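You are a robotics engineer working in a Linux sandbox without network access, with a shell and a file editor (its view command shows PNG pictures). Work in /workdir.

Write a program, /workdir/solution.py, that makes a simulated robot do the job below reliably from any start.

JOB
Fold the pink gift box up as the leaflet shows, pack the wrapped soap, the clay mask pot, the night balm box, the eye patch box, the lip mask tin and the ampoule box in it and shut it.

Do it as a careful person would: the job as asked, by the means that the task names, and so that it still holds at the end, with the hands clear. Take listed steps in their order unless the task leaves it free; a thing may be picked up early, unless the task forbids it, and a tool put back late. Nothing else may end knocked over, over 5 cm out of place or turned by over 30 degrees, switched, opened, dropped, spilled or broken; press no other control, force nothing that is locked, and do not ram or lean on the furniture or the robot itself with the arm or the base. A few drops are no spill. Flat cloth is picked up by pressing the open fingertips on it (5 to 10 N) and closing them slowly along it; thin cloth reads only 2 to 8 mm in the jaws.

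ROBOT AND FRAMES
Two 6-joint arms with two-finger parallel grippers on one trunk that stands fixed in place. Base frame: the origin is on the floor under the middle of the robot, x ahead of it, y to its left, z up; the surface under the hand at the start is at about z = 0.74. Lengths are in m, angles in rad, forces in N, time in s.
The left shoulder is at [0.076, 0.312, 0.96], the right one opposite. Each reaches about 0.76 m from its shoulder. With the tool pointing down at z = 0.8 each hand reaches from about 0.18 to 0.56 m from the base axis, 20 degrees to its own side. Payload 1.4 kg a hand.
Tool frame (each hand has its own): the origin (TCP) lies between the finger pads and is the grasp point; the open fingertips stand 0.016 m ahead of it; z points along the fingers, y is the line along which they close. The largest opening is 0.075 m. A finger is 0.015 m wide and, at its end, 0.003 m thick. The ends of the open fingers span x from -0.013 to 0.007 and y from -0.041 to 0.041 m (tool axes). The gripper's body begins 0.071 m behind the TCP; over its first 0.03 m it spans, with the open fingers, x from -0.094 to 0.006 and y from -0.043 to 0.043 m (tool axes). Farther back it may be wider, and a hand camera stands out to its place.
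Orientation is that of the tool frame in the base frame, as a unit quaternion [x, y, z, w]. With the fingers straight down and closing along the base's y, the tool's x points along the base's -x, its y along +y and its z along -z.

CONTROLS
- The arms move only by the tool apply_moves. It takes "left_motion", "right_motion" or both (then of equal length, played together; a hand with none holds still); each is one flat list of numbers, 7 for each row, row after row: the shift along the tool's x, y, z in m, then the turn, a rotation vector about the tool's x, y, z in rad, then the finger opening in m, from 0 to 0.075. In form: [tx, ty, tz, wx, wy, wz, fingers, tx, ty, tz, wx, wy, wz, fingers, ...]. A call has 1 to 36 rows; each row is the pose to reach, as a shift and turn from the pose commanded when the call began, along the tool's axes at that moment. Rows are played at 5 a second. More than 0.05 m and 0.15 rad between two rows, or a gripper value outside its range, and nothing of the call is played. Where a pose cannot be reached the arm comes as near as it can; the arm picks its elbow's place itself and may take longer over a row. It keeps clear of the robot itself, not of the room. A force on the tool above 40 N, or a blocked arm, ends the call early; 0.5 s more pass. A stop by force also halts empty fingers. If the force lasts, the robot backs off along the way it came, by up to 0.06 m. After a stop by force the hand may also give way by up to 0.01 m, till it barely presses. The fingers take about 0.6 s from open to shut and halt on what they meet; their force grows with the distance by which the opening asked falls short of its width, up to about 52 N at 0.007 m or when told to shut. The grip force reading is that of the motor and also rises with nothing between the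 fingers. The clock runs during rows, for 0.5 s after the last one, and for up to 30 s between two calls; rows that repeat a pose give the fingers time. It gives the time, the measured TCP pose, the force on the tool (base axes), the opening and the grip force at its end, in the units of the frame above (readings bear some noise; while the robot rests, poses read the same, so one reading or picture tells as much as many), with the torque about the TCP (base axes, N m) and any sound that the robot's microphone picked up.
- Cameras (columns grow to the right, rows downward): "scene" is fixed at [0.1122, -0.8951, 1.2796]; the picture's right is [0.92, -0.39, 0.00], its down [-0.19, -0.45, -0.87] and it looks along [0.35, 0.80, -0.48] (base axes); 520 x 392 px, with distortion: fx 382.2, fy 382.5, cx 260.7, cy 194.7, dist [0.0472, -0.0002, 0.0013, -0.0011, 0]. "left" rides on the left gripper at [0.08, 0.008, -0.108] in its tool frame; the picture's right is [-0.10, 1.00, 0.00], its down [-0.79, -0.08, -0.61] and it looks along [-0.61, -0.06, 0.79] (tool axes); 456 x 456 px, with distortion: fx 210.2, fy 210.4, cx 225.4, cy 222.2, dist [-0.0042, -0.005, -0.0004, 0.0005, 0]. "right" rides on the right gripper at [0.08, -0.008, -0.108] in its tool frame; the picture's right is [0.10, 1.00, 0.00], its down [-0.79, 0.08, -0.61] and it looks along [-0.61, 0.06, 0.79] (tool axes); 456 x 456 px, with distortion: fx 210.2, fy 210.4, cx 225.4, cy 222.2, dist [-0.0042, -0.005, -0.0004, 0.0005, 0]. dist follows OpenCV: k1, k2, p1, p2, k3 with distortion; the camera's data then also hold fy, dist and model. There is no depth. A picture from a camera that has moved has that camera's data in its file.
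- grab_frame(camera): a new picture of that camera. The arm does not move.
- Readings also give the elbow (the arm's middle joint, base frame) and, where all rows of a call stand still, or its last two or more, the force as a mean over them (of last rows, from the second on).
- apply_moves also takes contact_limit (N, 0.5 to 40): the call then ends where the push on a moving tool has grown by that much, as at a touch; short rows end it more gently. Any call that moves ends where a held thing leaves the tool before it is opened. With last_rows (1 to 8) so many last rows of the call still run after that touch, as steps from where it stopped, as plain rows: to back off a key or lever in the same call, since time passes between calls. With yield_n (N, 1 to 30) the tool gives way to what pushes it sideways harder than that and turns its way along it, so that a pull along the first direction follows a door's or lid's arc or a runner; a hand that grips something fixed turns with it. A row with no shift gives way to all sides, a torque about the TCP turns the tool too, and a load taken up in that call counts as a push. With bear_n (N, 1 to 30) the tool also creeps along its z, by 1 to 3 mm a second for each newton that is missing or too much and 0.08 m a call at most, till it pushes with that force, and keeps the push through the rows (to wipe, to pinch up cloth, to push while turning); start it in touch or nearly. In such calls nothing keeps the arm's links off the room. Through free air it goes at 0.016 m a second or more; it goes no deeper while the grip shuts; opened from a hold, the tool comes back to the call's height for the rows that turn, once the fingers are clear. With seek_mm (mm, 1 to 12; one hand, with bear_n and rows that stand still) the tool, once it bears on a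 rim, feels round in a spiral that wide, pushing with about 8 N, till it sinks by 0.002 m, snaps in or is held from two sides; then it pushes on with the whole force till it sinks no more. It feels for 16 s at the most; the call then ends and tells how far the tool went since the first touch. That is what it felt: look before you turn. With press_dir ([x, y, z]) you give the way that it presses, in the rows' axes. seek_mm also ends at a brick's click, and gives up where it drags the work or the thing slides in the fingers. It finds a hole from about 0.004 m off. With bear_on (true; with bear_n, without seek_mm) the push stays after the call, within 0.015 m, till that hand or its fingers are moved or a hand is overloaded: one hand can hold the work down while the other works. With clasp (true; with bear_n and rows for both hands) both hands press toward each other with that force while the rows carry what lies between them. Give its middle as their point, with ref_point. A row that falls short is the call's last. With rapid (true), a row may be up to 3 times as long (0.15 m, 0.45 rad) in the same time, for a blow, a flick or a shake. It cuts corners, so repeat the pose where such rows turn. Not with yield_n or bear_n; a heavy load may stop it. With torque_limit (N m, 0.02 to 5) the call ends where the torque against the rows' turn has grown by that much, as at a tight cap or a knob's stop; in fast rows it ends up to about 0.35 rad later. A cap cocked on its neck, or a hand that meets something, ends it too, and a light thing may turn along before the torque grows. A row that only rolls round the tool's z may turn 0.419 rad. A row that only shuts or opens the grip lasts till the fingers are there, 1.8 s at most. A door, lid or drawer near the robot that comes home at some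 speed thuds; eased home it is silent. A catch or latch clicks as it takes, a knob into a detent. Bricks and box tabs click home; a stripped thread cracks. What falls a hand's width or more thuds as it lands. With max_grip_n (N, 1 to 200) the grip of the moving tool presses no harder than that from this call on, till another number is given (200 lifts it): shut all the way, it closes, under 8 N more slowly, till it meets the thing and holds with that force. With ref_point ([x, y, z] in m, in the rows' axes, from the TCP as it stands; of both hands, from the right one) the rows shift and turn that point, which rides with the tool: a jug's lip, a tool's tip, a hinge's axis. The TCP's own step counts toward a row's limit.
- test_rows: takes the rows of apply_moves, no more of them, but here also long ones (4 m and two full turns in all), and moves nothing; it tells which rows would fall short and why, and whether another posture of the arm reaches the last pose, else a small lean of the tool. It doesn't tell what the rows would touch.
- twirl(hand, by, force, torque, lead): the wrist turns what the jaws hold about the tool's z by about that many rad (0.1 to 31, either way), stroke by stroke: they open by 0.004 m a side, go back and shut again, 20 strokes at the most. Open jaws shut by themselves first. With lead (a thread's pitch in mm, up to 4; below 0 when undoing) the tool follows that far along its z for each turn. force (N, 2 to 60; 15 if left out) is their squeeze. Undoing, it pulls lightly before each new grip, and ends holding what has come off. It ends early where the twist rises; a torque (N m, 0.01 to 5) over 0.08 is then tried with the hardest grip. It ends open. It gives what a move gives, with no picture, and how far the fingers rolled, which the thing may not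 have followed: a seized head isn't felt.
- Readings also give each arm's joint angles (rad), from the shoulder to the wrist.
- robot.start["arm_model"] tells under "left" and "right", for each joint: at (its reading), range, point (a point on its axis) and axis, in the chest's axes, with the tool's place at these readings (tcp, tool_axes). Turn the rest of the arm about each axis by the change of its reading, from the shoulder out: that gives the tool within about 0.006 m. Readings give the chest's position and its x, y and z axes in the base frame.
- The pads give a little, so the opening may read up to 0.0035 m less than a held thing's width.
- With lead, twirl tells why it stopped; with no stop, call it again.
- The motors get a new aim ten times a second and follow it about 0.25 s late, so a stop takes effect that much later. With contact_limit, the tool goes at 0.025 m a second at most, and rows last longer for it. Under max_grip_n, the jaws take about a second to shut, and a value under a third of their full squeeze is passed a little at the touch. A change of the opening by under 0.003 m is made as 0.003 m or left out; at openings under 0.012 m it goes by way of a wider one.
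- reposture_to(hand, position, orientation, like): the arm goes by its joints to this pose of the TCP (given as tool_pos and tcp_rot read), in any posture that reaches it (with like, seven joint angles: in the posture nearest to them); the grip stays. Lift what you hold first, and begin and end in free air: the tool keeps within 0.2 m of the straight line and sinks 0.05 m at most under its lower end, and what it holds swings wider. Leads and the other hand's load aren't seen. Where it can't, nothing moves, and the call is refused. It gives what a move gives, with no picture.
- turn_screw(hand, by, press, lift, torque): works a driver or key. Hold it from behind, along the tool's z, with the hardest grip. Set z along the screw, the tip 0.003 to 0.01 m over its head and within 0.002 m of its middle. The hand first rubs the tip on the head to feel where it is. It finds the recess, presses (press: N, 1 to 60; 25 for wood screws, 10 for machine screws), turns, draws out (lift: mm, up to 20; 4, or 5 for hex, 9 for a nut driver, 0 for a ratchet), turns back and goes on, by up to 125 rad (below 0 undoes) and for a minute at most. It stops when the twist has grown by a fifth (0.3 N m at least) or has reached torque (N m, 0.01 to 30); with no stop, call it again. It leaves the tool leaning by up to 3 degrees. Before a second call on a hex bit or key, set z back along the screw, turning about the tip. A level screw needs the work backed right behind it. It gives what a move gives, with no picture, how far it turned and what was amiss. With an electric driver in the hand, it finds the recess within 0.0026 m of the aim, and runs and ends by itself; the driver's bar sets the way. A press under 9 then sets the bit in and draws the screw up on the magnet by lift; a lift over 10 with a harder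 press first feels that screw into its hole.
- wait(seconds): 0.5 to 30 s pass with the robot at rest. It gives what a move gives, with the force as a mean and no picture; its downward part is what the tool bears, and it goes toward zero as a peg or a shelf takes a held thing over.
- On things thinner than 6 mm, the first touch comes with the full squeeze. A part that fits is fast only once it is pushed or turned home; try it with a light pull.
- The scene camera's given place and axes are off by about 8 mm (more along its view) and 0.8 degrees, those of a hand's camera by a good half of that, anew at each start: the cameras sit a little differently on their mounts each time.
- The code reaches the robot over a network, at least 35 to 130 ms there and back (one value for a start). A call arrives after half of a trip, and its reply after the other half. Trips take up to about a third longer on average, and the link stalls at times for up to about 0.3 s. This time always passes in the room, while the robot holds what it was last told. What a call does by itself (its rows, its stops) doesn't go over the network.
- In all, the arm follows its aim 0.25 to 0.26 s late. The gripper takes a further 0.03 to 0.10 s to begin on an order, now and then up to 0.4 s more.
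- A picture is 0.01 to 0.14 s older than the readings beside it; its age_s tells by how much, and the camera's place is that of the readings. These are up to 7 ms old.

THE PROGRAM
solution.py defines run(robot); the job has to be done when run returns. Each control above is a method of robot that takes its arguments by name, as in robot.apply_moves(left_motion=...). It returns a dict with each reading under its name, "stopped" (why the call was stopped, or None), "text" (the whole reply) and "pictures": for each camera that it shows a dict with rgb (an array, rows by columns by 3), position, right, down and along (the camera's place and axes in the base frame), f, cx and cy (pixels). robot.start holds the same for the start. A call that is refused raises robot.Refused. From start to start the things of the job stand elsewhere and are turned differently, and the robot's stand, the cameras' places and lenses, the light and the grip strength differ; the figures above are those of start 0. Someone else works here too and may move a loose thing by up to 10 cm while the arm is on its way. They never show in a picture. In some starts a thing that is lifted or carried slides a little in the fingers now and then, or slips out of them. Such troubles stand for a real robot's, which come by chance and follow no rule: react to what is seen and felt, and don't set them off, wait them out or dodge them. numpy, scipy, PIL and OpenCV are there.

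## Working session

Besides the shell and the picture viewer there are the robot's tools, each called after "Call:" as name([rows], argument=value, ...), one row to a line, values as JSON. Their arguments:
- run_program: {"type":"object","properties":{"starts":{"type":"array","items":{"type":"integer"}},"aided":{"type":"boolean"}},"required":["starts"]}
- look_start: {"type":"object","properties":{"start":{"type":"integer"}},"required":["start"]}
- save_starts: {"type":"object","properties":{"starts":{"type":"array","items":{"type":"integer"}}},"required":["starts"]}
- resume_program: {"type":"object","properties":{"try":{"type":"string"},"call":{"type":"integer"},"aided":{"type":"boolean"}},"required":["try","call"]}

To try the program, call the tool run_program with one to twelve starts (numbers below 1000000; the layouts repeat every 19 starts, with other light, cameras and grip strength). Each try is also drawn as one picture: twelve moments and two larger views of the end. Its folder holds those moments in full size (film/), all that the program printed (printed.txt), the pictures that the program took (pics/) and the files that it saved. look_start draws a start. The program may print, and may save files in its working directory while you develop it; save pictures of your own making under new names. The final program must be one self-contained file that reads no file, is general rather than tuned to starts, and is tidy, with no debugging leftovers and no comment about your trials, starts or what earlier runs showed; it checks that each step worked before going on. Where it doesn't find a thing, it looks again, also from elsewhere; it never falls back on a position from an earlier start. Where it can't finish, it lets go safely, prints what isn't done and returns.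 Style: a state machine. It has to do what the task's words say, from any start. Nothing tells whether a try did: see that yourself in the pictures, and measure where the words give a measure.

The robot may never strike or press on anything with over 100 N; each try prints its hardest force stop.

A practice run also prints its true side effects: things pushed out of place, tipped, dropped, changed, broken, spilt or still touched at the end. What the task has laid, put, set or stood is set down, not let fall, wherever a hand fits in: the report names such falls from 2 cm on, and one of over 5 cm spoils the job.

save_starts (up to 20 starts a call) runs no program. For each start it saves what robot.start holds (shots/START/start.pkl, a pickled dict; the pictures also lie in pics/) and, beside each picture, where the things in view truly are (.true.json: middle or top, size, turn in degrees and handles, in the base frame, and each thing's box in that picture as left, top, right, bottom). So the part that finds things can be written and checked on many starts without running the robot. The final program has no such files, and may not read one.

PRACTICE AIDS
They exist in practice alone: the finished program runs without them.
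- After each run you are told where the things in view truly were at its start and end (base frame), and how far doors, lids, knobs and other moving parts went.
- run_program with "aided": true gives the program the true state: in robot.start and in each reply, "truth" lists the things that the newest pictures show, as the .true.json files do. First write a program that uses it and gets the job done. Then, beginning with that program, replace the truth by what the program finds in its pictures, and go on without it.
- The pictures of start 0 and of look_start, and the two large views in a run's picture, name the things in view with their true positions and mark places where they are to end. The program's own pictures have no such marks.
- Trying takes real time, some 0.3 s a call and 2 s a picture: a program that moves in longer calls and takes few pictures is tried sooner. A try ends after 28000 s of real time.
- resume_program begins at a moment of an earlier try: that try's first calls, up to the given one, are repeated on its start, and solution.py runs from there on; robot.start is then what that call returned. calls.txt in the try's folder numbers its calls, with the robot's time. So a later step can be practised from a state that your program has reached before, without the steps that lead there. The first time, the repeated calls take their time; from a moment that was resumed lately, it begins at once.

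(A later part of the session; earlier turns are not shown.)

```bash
        depth, along = np.interp(slant, [60, 100], [0.012, 0.025]), max(slant, 90 - self.LEAN)
        return tool_at(edge - depth * self.crease.way(along)
                       + (0.003 + clear) * self.crease.way(along - 90),
                       self.crease.grip(90 - self.LEAN, self.side, self.pitch))

    def astride(self, gape, ahead=0.048, lean=38, width=0.06):
        """For the angle by which the lid is still open, with the front fingertip on it."""
        point = (self.crease.point - ahead * self.crease.out
                 + (0.0528 + ahead * math.tan(math.radians(gape))) * UP)
        return tool_at(point, self.crease.grip(90 - lean, self.side, self.pitch),
                       [0.0015, self.side * width / 2, TIP[2]]), width

    def hover(self):
        T = self.behind(self.first, 0.022)
        return shifted(T, -0.07 * T[:3, 2]), 0.0

    def poses(self):
        return [self.hover()[0], self.behind(self.first, 0.022), self.behind(max(self.first, 100)),
                self.astride(34, 0.092, 24, 0)[0], *(self.astride(gape)[0] for gape in (55, 30, -10))]

    def play(self, arm, aid):
        rig, other = arm.rig, arm.other
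        arm.move(self.behind(self.first, 0.022), step=0.025, hold=1)
        arm.settle(0.003)
        arm.move(*map(self.behind, np.arange(self.first, max(135, self.first + 1), 4)))
        arm.move(self.astride(34, 0.092, 24, 0), self.astride(30, 0.044, 22, OPEN),
                 self.astride(30, 0.044, 38, OPEN), self.astride(30), step=0.008, hold=1)
        rig.estimate.assume("back", math.radians(89), 0.04)
        rig.estimate.assume("lid", math.radians(58), 0.1)
        rig.estimate.loosen(0.15, "flap")
        rig.join(other, Nudge(rig.box, *aid.kind).poses()[0], 0.0)
        for _ in range(2):
            rig.glance(other)
            self.crease = Crease(rig.box, "back")
            arm.move(self.astride(30), hold=1)
            arm.settle()
        self.close(arm, Nudge(rig.box, *aid.kind))

    def close(self, arm, nudge):
        other = arm.other
        other.move(nudge.on(30, 48, 0.02), hold=1)
        other.settle()
        other.move(*[nudge.on(30, fold) for fold in (55, 70, 85, 97)], step=0.008, hold=1)
        other.settle()
        for gape, z in ((24, 0.079), (18, 0.068), (13, 0.06)):
            arm.move(self.astride(gape))
            other.move(nudge.at(0.061, z), step=0.008, hold=1)
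            other.settle(0.002)
        arm.move(self.astride(6), hold=1)
        other.move(nudge.at(0.09, 0.075), nudge.at(0.12, 0.1), step=0.015)
        free = arm.get("force")[2]
        for gape in (0, -5, -10, -15):
            arm.move(self.astride(gape), step=0.004, hold=1)
            if arm.get("force")[2] > max(free, 3) + 6:
                break
        arm.move(self.astride(0, width=0.07), self.astride(55, width=0.07), step=0.015)


def shut_lid(rig):
    kinds = {(side, pitch): 0.1 * abs(pitch) for side in (1, -1) for pitch in (0, -15, -28)}
    nudges = [Way(rig.left, Nudge(rig.model, side, pitch).poses(), 0.1 * abs(pitch),
                  kind=(side, pitch), beside=slice(-2, None))
              for side in (1, -1) for pitch in (0, 15, -15, 28, -28)]
    return perform(rig, Shut, kinds, aids=nudges, arms=[rig.right])
EOF
cat > dev/p9z_job.py <<'EOF'


# ---------------------------------------------------------------- the job

SIDES = ("near", "far")
EARS = [f"{side} {end} ear" for end in ("front", "back") for side in SIDES]


class Job:
    """The state machine. Each state judges by what was last seen whether its part is done. If it
    is, it names the next state; if not, it makes one stroke, whose outcome is looked at."""

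    def __init__(self, robot):
        self.rig, self.items = Rig(robot), goods()
        self.turns = 0                      # made in the present state
        self.states = {                     # what each state does, and in how many turns at most
            "find the box": (self.survey, 4),
            "raise the sides": (self.sides, 24),
            "fold the ears in": (self.ears, 16),
            "fold the front wall over": (self.front_wall, 22),
            "fold the lid's wings and flap": (self.lid_tabs, 40),
            "raise the back wall": (self.back_wall, 5),
            "pack the goods": (self.pack, 30),
            "shut the lid": (self.shut, 6)}

    def run(self):
        waiting = list(self.states)
        while waiting:
            state, most = self.states[waiting[0]]
            try:
                self.rig.review()
                if state():
                    waiting, self.turns = waiting[1:], 0
                    continue
            except Trouble as trouble:
                print(f"{waiting[0]}: {trouble}")
                self.rig.let_go()
            self.turns += 1
            if self.turns > most:
                break
        self.rig.let_go()
        print("Not done: " + ", ".join(waiting) if waiting else "The box is packed and shut.")

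    def angle(self, name):
        return raised(self.rig.box, name)

    @staticmethod
    def need(made):
        if not made:
            raise Trouble("there is no room for the next stroke")

    def survey(self):
        rig = self.rig
        view = View(rig.robot.start["pictures"]["scene"]) if not self.turns else rig.view("scene")
        if not rig.estimate.find(view):
            raise Trouble("the box isn't in sight")
        rig.estimate.update([view])
        rig.look(rig.right)
        view.correct(rig.estimate.mean[ERRORS["scene"]])
        rig.room = Room(view, rig.box)
        return True

    def sides(self):
        for name in SIDES:
            if self.angle(name) < 82:
                return self.need(scoop_side(self.rig, name) if self.angle(name) > 11
                                 else claw_up(self.rig, name, self.turns))
        return True

    def ears(self):
        for name in EARS:
            if self.angle(name) < 68:
                return self.need(fork_ear(self.rig, name))
            if "back" in name and self.angle(name) < 87:
                return self.need(squeeze_ear(self.rig, name))
        return True

    def front_wall(self):
        wall, bend = self.angle("front"), self.angle("inner")
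        if wall > 80 and bend > 165:
            return True
        return self.need(tuck_front(self.rig) if wall > 20 and bend > 50
                         else lift_front(self.rig) if bend > 70
                         else scoop_inner(self.rig) if bend > 11
                         else claw_up(self.rig, "inner", self.turns))

    def lid_tabs(self):
        for name, least, lasts in (("near wing", 87, (136, 126, 116)),
                                   ("far wing", 87, (136, 126, 116)), ("flap", 35, (96,))):
            angle = self.angle(name)
            if angle < least:
                return self.need(clamp_down(self.rig, name) if angle > 55
                                 else angle > 14 and swing_up(self.rig, name, *lasts)
                                 or claw_up(self.rig, name, self.turns))
        return True

    def back_wall(self):
        return self.angle("back") + self.angle("lid") > 12 or self.need(hoist_back(self.rig))

    def pack(self):
        return True

    def shut(self):
        return self.angle("back") + self.angle("lid") > 172 or self.need(shut_lid(self.rig))


def run(robot):
    Job(robot).run()
EOF
cat > /tmp/dry.py <<'EOF'
exec(open('/workdir/dev/lib.py').read())
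PREP=pickle.load(open('/tmp/prep.pkl','rb'))
def dry(k):
    r=R_(); r.start=start(k); job=Job(r); rig=job.rig; E=rig.estimate; out=[]
    pic,T,b=PREP[k]; v=View(pic); v.pose=T; E.place(Box(*b),0.001); rig.room=Room(v,rig.box)
    def slide(goal): out.append('>%.2f,%.2f,%.0f'%(goal[0],goal[1],np.degrees(goal[2]))); E.mean[:3]=goal
    rig.slide=slide
    def setf(**f):
        for n,a in f.items(): E.mean[SLOT[n]]=np.radians(a)
    def perform(rig,plan,kinds,pins=None,aids=None,arms=None):
        t=time.time(); strokes={kind:plan(rig.model,*kind) for kind in kinds}
        ways=[Way(arm,s.poses(),kinds[kind],kind=kind,elbow=s.elbow) for kind,s in strokes.items() for arm in arms or rig.arms.values()]
        team=rig.station(ways,[g for g in (pins,aids) if g is not None],strokes[ways[0].kind].footing)
        s=strokes[ways[0].kind]; n=type(s).__name__; t=time.time()-t; slow='(%.0fs)'%t if t>5 else ''
        if not team: out.append('NO-'+n+slow); return False
        out.append(n[:2]+(team[0].arm.hand[0] if arms is None else '')+slow); name=list(s.outcomes[0][0])[0]
        f={'Claw':{name:20},'Scoop':{name:90},'Fork':{name:79},'Squeeze':{name:94},'Lift':dict(front=31,inner=66,top=6),'Tuck':dict(front=90,top=86,inner=94),'Pinch':{name:48 if name=='flap' else 70},'Clamp':{name:93},'Hoist':dict(back=22),'Shut':dict(back=88,lid=92)}[n]
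        setf(**f); return True
    globals()['perform']=perform
    for name,(state,most) in list(job.states.items())[1:]:
        try:
            while not state(): pass
        except Trouble as e: out.append('TROUBLE'); break
        out.append('|')
    print(k,'%.2f,%.2f,%.0f'%(b[0],b[1],np.degrees(b[2])),' '.join(out),flush=True)
for k in eval(sys.argv[1]): dry(k)
EOF
export OMP_NUM_THREADS=1; (timeout 550 python3 /tmp/dry.py "range(0,19,2)" > /tmp/d0.txt 2>&1 &  timeout 550 python3 /tmp/dry.py "range(1,19,2)" > /tmp/d1.txt 2>&1; wait); cat /tmp/d0.txt /tmp/d1.txt
```

```text
0 0.42,-0.21,4 Cl Scr Cl Scr | For For For Sqr For Sqr | Cl Scl >0.37,-0.15,4 Lil >0.37,-0.15,12 Tul | Cl >0.33,-0.21,20 Pi Cl Cl Pi Cl Cl Pi | >0.33,-0.12,12 Ho | | Sh |
2 0.38,-0.12,-28 NO-Claw >0.43,-0.42,-28 Cl Scr >0.38,-0.42,-12 Cl Scr | >0.40,-0.39,12 For For For Sqr >0.40,-0.39,-4 For Sqr | Cl >0.34,-0.27,4 Scl >0.31,-0.18,12 Lil >0.37,-0.18,12 Tul | Cl >0.34,-0.21,20 Pi Cl Cl Pi Cl Cl Pi | >0.38,-0.15,4 Ho | | Sh |
4 0.37,-0.28,-15 >0.42,-0.28,-15 Cl Scr Cl Scr | >0.39,-0.25,1 For For For Sqr For Sqr | Cl Scl >0.33,-0.19,9 Lil >0.37,-0.22,9 Tul | Cl >0.37,-0.25,17 Pi Cl >0.37,-0.22,9 Cl Pi Cl Cl Pi | >0.39,-0.16,1 Ho | | Sh |
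6 0.36,-0.22,1 >0.39,-0.25,1 Cl Scr Cl Scr | For For For Sqr For Sqr | Cl Scl >0.33,-0.19,9 Lil >0.37,-0.22,9 Tul | Cl >0.34,-0.25,17 Pi Cl Cl Pi Cl Cl Pi | >0.39,-0.16,1 Ho | | Sh |
8 0.49,-0.12,-22 NO-Claw Cl Scl >0.42,-0.18,-14 Cl Scr | >0.40,-0.21,-6 For >0.40,-0.24,2 For For Sqr For Sqr | Cl Scl >0.39,-0.12,2 Lil Tul | NO-Claw >0.39,-0.21,34 Cl Pi Cl >0.39,-0.21,10 Cl >0.43,-0.12,-22 Pi Cl >0.45,-0.12,-14 Cl Pi | Ho | | Sh |
10 0.44,-0.23,-14 NO-Claw >0.48,-0.23,-14 Cl Scr >0.42,-0.23,-14 Cl Scr | >0.39,-0.23,-6 For For For Sqr For Sqr | Cl Scl >0.39,-0.14,2 Lil Tul | >0.35,-0.26,34 Cl Pi Cl >0.35,-0.26,10 Cl Pi Cl Cl Pi | >0.38,-0.17,2 Ho | | Sh |
12 0.40,-0.15,-7 >0.43,-0.21,-7 Cl Scr Cl Scr | For >0.40,-0.21,1 For For Sqr For Sqr | Cl Scl >0.37,-0.15,-7 Lil Tul | >0.38,-0.15,9 Cl >0.37,-0.18,25 Pi Cl Cl >0.34,-0.18,25 Pi Cl Cl Pi | >0.31,-0.12,9 Ho | | Sh |
14 0.40,-0.10,1 >0.42,-0.16,1 Cl Scr Cl Scr | For >0.40,-0.22,1 For For Sqr For Sqr | Cl Scl >0.37,-0.16,-7 Lil Tul | >0.39,-0.16,9 Cl >0.37,-0.19,25 Pi Cl Cl >0.34,-0.19,25 Pi Cl Cl Pi | >0.30,-0.13,9 Ho | | Sh |
16 0.39,-0.26,-21 >0.42,-0.26,-21 Cl Scr Cl Scr | >0.42,-0.26,3 For For For Sqr For Sqr | Cl >0.41,-0.23,3 Scl >0.36,-0.17,-5 Lil >0.39,-0.17,-5 Tul | >0.41,-0.17,3 Cl >0.38,-0.23,19 Pi Cl >0.39,-0.23,11 Cl >0.36,-0.23,11 Pi Cl Cl Pi | >0.38,-0.17,-5 Ho | | Sh |
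18 0.32,-0.25,4 >0.39,-0.28,4 Cl Scr Cl Scr | For For For Sqr For Sqr | Cl >0.39,-0.25,4 Scl >0.35,-0.16,-4 Lil >0.38,-0.16,-12 Tul | >0.39,-0.16,-4 Cl >0.33,-0.19,20 Pi Cl Cl Pi Cl Cl Pi | >0.39,-0.16,4 Ho | | Sh |
1 0.41,-0.15,0 NO-Claw >0.47,-0.15,0 Cl Scr >0.41,-0.15,-8 Cl Scr | For >0.41,-0.24,0 For For Sqr For Sqr | Cl Scl >0.38,-0.15,-8 Lil Tul | >0.33,-0.15,32 Cl Pi Cl Cl Pi Cl Cl Pi | >0.33,-0.09,16 Ho | | Sh |
3 0.39,-0.29,19 Cl Scr Cl Scr | For For For Sqr For Sqr | Cl >0.39,-0.26,11 Scl >0.37,-0.17,-13 Lil Tul | >0.39,-0.17,-5 Cl >0.37,-0.23,19 Pi Cl >0.39,-0.23,11 Cl >0.36,-0.23,11 Pi Cl Cl Pi | >0.39,-0.17,3 Ho | | Sh |
5 0.44,-0.20,-4 Cl Scr >0.41,-0.20,-4 Cl Scr | For For For Sqr For Sqr | Cl Scl >0.35,-0.17,-4 Lil >0.38,-0.17,-12 Tul | >0.42,-0.17,-4 Cl >0.38,-0.23,20 Pi Cl >0.38,-0.20,12 Cl >0.35,-0.20,12 Pi Cl Cl Pi | >0.38,-0.17,-4 Ho | | Sh |
7 0.45,-0.31,5 Cl Scr >0.41,-0.31,5 Cl Scr | For For For Sqr For Sqr | Cl >0.38,-0.25,13 Scl >0.35,-0.16,-3 Lil >0.38,-0.16,-11 Tul | >0.42,-0.16,-3 Cl >0.38,-0.22,21 Pi Cl >0.38,-0.19,13 Cl >0.35,-0.19,13 Pi Cl Cl Pi | >0.39,-0.16,5 Ho | | Sh |
9 0.40,-0.28,-6 Cl Scr Cl Scr | For For For Sqr For Sqr | Cl >0.39,-0.25,-6 Scl >0.34,-0.19,10 Lil Tul | >0.34,-0.19,18 Cl Pi Cl Cl Pi Cl Cl Pi | >0.31,-0.13,10 Ho | | Sh |
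11 0.41,-0.21,13 >0.44,-0.30,13 Cl Scr >0.41,-0.30,13 Cl Scr | For For For Sqr For Sqr | Cl >0.39,-0.24,21 Scl >0.35,-0.15,13 Lil >0.38,-0.15,13 Tul | Cl >0.33,-0.18,21 Pi Cl Cl Pi Cl Cl Pi | >0.33,-0.12,13 Ho | | Sh |
13 0.45,-0.23,-14 Cl Scr >0.42,-0.23,-14 Cl Scr | >0.39,-0.23,-6 For For For Sqr For Sqr | Cl Scl >0.38,-0.14,-6 Lil Tul | >0.39,-0.14,10 Cl >0.38,-0.20,26 Pi Cl >0.38,-0.17,18 Cl >0.35,-0.20,18 Pi Cl Cl Pi | >0.38,-0.17,2 Ho | | Sh |
15 0.50,-0.22,-5 NO-Claw NO-Claw >0.53,-0.28,-5 Cl Scr >0.43,-0.28,-21 Cl Scr | >0.41,-0.28,3 For For For Sqr For Sqr | Cl >0.40,-0.25,11 Scl >0.40,-0.13,19 Lil Tul | NO-Claw >0.40,-0.13,27 Cl >0.40,-0.22,35 Pi Cl >0.40,-0.22,3 Cl >0.46,-0.16,-29 Pi Cl >0.49,-0.16,-21 Cl Pi | >0.47,-0.10,-29 Ho | | Sh |
17 0.42,-0.18,0 Cl Scr Cl Scr | For >0.40,-0.21,8 For For Sqr For Sqr | Cl Scl >0.37,-0.15,16 Lil Tul | Cl >0.33,-0.18,24 Pi Cl Cl Pi Cl Cl Pi | >0.30,-0.12,8 Ho | | Sh |
```

```bash
cd /workdir/dev; ls -la; wc -l p*_*.py x_dev.py lib.py; cat y.sh; cat x_dev.py
```

```text
total 356
drwxr-xr-x  2 agent agent  4096 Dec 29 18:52 .
drwxr-xr-x 10 agent agent  4096 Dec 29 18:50 ..
-rw-r--r--  1 agent agent   709 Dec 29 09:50 an1.py
-rw-r--r--  1 agent agent  1128 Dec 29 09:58 an2.py
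-rw-r--r--  1 agent agent  1570 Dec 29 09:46 base0.py
-rw-r--r--  1 agent agent  1014 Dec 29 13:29 cl.py
-rw-r--r--  1 agent agent  1466 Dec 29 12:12 e_scrape.py
-rw-r--r--  1 agent agent  1097 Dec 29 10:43 fitk.py
-rw-r--r--  1 agent agent   660 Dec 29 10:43 fitk2.py
-rwxr-xr-x  1 agent agent   654 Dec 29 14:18 fl.sh
-rw-r--r--  1 agent agent  5535 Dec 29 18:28 keep_e065.py
-rw-r--r--  1 agent agent  3726 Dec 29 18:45 keep_e069.py
-rw-r--r--  1 agent agent   751 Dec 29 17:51 keep_hoist.py
-rw-r--r--  1 agent agent  1990 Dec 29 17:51 keep_shut.py
-rw-r--r--  1 agent agent  1424 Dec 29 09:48 kin0.py
-rwxr-xr-x  1 agent agent   206 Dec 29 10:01 last.sh
-rw-r--r--  1 agent agent  3042 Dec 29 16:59 lib.py
-rwxr-xr-x  1 agent agent   236 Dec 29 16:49 lid.sh
-rwxr-xr-x  1 agent agent   197 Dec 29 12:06 looks.sh
-rw-r--r--  1 agent agent   747 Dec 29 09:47 mont.py
-rw-r--r--  1 agent agent  5851 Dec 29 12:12 old_claw.py
-rw-r--r--  1 agent agent  6614 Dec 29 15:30 p1_core.py
-rw-r--r--  1 agent agent  6218 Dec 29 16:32 p2_box.py
-rw-r--r--  1 agent agent 13724 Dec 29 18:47 p3_see.py
-rw-r--r--  1 agent agent  8005 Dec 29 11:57 p4_know.py
-rw-r--r--  1 agent agent 12005 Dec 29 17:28 p5_arm.py
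-rw-r--r--  1 agent agent  3780 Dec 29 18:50 p5_room.py
-rw-r--r--  1 agent agent 15990 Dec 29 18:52 p6_rig.py
-rw-r--r--  1 agent agent 14325 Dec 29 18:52 p7_fold.py
-rw-r--r--  1 agent agent 17721 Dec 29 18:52 p8_wall.py
-rw-r--r--  1 agent agent  5254 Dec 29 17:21 p9_pack.py
-rw-r--r--  1 agent agent  4084 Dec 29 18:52 p9z_job.py
-rw-r--r--  1 agent agent  1285 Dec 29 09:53 rect.py
-rw-r--r--  1 agent agent   564 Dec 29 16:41 rl.py
-rw-r--r--  1 agent agent   621 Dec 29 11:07 show.py
-rw-r--r--  1 agent agent  1634 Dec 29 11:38 t1.py
-rw-r--r--  1 agent agent   662 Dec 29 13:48 t10.py
-rw-r--r--  1 agent agent  1662 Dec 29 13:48 t11.py
-rw-r--r--  1 agent agent   480 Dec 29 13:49 t12.py
-rw-r--r--  1 agent agent   870 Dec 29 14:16 t13.py
-rw-r--r--  1 agent agent   519 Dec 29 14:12 t14.py
-rw-r--r--  1 agent agent  1996 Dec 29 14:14 t15.py
-rw-r--r--  1 agent agent   789 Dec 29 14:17 t16.py
-rw-r--r--  1 agent agent   760 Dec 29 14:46 t17.py
-rw-r--r--  1 agent agent   957 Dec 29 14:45 t18.py
-rw-r--r--  1 agent agent   814 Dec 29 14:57 t19.py
-rw-r--r--  1 agent agent  1064 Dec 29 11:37 t2.py
-rw-r--r--  1 agent agent   629 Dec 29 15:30 t20.py
-rw-r--r--  1 agent agent  2315 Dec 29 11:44 t3.py
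-rw-r--r--  1 agent agent  2229 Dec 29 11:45 t4.py
-rw-r--r--  1 agent agent   658 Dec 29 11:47 t5.py
-rw-r--r--  1 agent agent   949 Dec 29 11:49 t6.py
-rw-r--r--  1 agent agent   718 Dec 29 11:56 t7.py
-rw-r--r--  1 agent agent  1294 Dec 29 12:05 t8.py
-rw-r--r--  1 agent agent   441 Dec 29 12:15 t9.py
-rw-r--r--  1 agent agent  1132 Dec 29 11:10 tilt.py
-rw-r--r--  1 agent agent   842 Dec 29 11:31 top.py
-rwxr-xr-x  1 agent agent   247 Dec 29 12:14 tr.sh
-rwxr-xr-x  1 agent agent   135 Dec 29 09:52 x.sh
-rw-r--r--  1 agent agent 15635 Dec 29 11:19 x_bot.py
-rw-r--r--  1 agent agent  7374 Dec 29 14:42 x_dev.py
-rwxr-xr-x  1 agent agent   177 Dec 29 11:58 y.sh
   167 p1_core.py
   143 p2_box.py
   260 p3_see.py
   170 p4_know.py
   252 p5_arm.py
    76 p5_room.py
   337 p6_rig.py
   304 p7_fold.py
   391 p8_wall.py
   105 p9_pack.py
   108 p9z_job.py
   115 x_dev.py
    48 lib.py
  2476 total
#!/bin/bash
# usage: y.sh < experiment  (all tidy parts + harness + main(rig))
cd /workdir; cat dev/p[1-9]*_*.py dev/x_dev.py - > solution.py; python3 -m py_compile solution.py


# ---- development harness
import pickle, os, copy, time
np.set_printoptions(linewidth=220,suppress=True,precision=3)
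INRUN='runs' in os.getcwd()
LOG=open('log.txt','w') if INRUN else None
ST=int(os.getcwd().split('start')[-1].split('_')[0]) if INRUN else 0
NAMES={'right side':'near','left side':'far','front wall':'front','wall top':'top','inner wall':'inner','back wall':'back','lid':'lid','lid flap':'flap','right lid wing':'near wing','left lid wing':'far wing','right front ear':'near front ear','left front ear':'far front ear','right back ear':'near back ear','left back ear':'far back ear'}
class D:
    n=0; log={}; T={}; fresh=[]; tag=''
def say(*a): print(f'#{D.n}',*a,file=LOG,flush=True)
_call=Rig.call
def _note(rig,r):
    if r.get('truth'): D.fresh=[t['name'].replace('pink gift box ','') for t in r['truth']]
    for t in r.get('truth') or []: D.T[t['name'].replace('pink gift box ','')]=t
    D.log[D.n]=dict(last={k:v for k,v in rig.reading.items() if k not in('pictures','truth','arm_model')},T=dict(D.T),fresh=list(D.fresh),pics=dict(r.get('pictures') or {}),tag=D.tag,aim={h:a.aim for h,a in rig.arms.items()},mem={'tag':D.tag})
def _logged(rig,name,**kw):
    r=_call(rig,name,**kw); D.n+=1; _note(rig,r)
    if name!='grab_frame':
        import inspect
        who=[f.function for f in inspect.stack(0)[1:7] if f.function not in('play','move','call','main','run','<module>')][:2]
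        for h in HANDS:
            if h+'_motion' in kw: st(rig.arms[h],'  '+'<'.join(who))
    if name=='apply_moves' and 'out of reach' in r['text']: say('SHORT',[x for x in r['text'].split('\n') if 'out of reach' in x][0][55:])
    if r.get('stopped'): say('STOP',r['stopped'][:110])
    for k,v in r.items():
        if v and ('sound' in k or 'hear' in k): say('SOUND',v)
    return r
Rig.call=_logged
def truebox():
    b=D.T['pink gift box']; return Box(b['centre'][0],b['centre'][1],np.radians((b['yaw']+360)%360-180),{v:np.radians(D.T[k]['now']) for k,v in NAMES.items() if k in D.T})
def short(n): return ''.join(w[0] if i or ' ' in n else w for i,w in enumerate(n.split()))
def truth():
    if 'pink gift box' not in D.T: return ''
    b=D.T['pink gift box']
    return f"[{b['centre'][0]*1000:.0f} {b['centre'][1]*1000:.0f} {(b['centre'][2]-0.741)*1000:.0f} y{(b['yaw']+360)%360-180:.0f} t{b['tilt']}] "+' '.join(f"{short(v)}={D.T[k]['now']:.0f}" for k,v in NAMES.items() if k in D.fresh and abs(D.T[k]['now'])>0.7)
def st(arm,tag=''):
    T=arm.tool(); say(tag,arm.hand[0],'tip',((carry(T,TIP)-[0,0,TABLE])*1000).round().astype(int),'err',((carry(T,TIP)-carry(arm.goal,TIP))*1000).round().astype(int),f"w {arm.get('gripper_width')*1000:.1f} g {arm.get('grip_force'):.0f} F",np.round(arm.get('force')).astype(int),truth())
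def snap(rig,extra=None):
    """remember the program's state at this call, for resuming"""
    robot=rig.robot; rig.robot=None; D.log[D.n]['state']=pickle.dumps((rig,extra)); rig.robot=robot; say('SNAP')
def run(robot):
    extra=None
    if globals().get('RESUME'):
        L=pickle.load(open(f'/workdir/runs/{RESUME[0]}/log.pkl','rb')); D.n=RESUME[1]; e=L[D.n]; D.T=dict(e['T']); D.fresh=e['fresh']
        D.log={0:L[0],D.n:e}; rig,extra=Unpick(L[RESUME[-1]]['state']); rig.robot=robot
        if len(RESUME)>2:
            rig.reading=dict(e['last']); b=truebox(); c=carry(b.frame(),[0,-0.002,0]); E=rig.estimate; E.place(Box(c[0],c[1],b.yaw),0.003)
            for k,v in NAMES.items():
                if k in D.T: E.assume(v,np.radians(D.T[k]['now']),0.03)
            for h,a in rig.arms.items():
                a.resume(); a.aim=e['aim'][h]; a.width=a.get('gripper_width')
    else:
        rig=Rig(robot); _note(rig,robot.start); D.log[0]['start']={k:v for k,v in robot.start.items() if k!='pictures'}
    try: main(rig) if extra is None else main(rig,extra)
    except Trouble as e: say('TROUBLE',e)
    finally: pickle.dump(D.log,open('log.pkl','wb'))
import io
class _P(pickle.Pickler):
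    def persistent_id(s,o): return o.__name__ if isinstance(o,type) and globals().get(o.__name__) is o and o.__module__==__name__ else None
class _U(pickle.Unpickler):
    def persistent_load(s,i): return globals()[i]
def Pick(o):
    f=io.BytesIO(); _P(f).dump(o); return f.getvalue()
def Unpick(b): return _U(io.BytesIO(b)).load()
def snap(rig,extra=None):
    robot=rig.robot; rig.robot=None; D.log[D.n]['state']=Pick((rig,extra)); rig.robot=robot; say('SNAP')
def lean(heading,tilt,roll=0):
    h=np.radians(heading); t=np.radians(tilt); d=np.array([np.cos(h),np.sin(h),0])
    return axes(d*np.sin(t)-UP*np.cos(t),-d*np.cos(t)-UP*np.sin(t))@turn(UP,np.radians(roll))

XE=[.235,.28,.25,.2,.238,.229,.198,.226,.34,.24,.308,.244,.247,.25,.238,.34,.244,.247,.177]
XL=[.623,.668,.65,.6,.65,.62,.59,.62,.76,.638,.73,.614,.67,.7,.63,.705,.656,.63,.583]
ITEMS=['wrapped soap','clay mask pot','night balm box','eye patch box','lip mask tin','ampoule box']
def stub_room(rig):
    import json,glob
    T={}
    for f in glob.glob(f'/workdir/shots/{ST%19}/pics/*.true.json'):
        d=json.load(open(f)); d=d if isinstance(d,list) else d.get('things',d)
        for t in d: T[t['name']]=t
    x,y=GRID[...,0],GRID[...,1]; b=rig.box
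    table=(x>XE[ST%19])&(y>b.y-0.45); things=(x>XL[ST%19])|(x<0.17)
    for n in ITEMS:
        if n in T: things|=np.hypot(x-T[n]['centre'][0],y-T[n]['centre'][1])<0.065
    rig.room=Room(table,things)
def begin(rig):
    v=View(rig.robot.start['pictures']['scene']); rig.estimate.find(v); rig.estimate.update([v]); stub_room(rig); rig.look(rig.right)
_update=Estimate.update
def _logged_update(E,views,groups=()):
    before=Pick((E,[(v.camera,v.given,v.pivot,v.gain,v.free>0) for v in views],list(groups))); t=time.time()
    mean0,cov0=E.mean.copy(),E.cov.copy()
    ok=_update(E,views,groups); D.log[D.n].setdefault('updates',[]).append(before); o=''
    if 'pink gift box' in D.T:
        b=truebox(); c=carry(E.box.frame(),[0,0.002,0]); o=f"err {np.array([(c[0]-b.x)*1000,(c[1]-b.y)*1000,np.degrees(E.mean[2]-b.yaw)]).round(1)} "
        o+=' '.join(f"{short(v)} {E.angle(v):.0f}/{D.T[k]['now']:.0f}{'' if k in D.fresh else '?'}" if k in D.T else f"{short(v)} {E.angle(v):.0f}/-" for k,v in NAMES.items() if abs(E.angle(v))>2.5 or abs(D.T.get(k,{}).get('now',0))>2.5)
    bad=False
    if 'pink gift box' in D.T and D.n>0:
        wrong=[v for k,v in NAMES.items() if k in D.fresh and v not in('top','inner') and abs(E.angle(v)-D.T[k]['now'])>10]
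        bad=not ok or wrong or np.hypot(c[0]-b.x,c[1]-b.y)>0.013 or ('inner wall' in D.fresh and abs(E.angle('top')+E.angle('inner')-np.degrees(b.folds['top']+b.folds['inner']))>14)
    say('LOOK','BAD' if bad else 'good',ok,f'{E.agreement:.2f} at {E.mean[0]:.3f} {E.mean[1]:.3f} {np.degrees(E.mean[2]):.0f}',o,f'{time.time()-t:.1f}s')
    if bad and CHEAT:
        E.mean,E.cov=mean0,cov0
        c=carry(b.frame(),[0,-0.002,0]); E.place(Box(c[0],c[1],b.yaw),0.003)
        for k,v in NAMES.items():
            if k in D.fresh: E.assume(v,np.radians(D.T[k]['now']),0.03)
        return True
    return ok
CHEAT=True
Estimate.update=_logged_update
def tv(*names):
    inv={v:k for k,v in NAMES.items()}
    return ' '.join(f"{short(n)}={D.T[inv[n]]['now']:.1f}{'' if inv[n] in D.fresh else '?'}" for n in names if inv[n] in D.T)
def local(arm):
    return (carry(inverse(truebox().frame()),carry(arm.tool(),TIP))*1000+[0,2,0]).round().astype(int)
```

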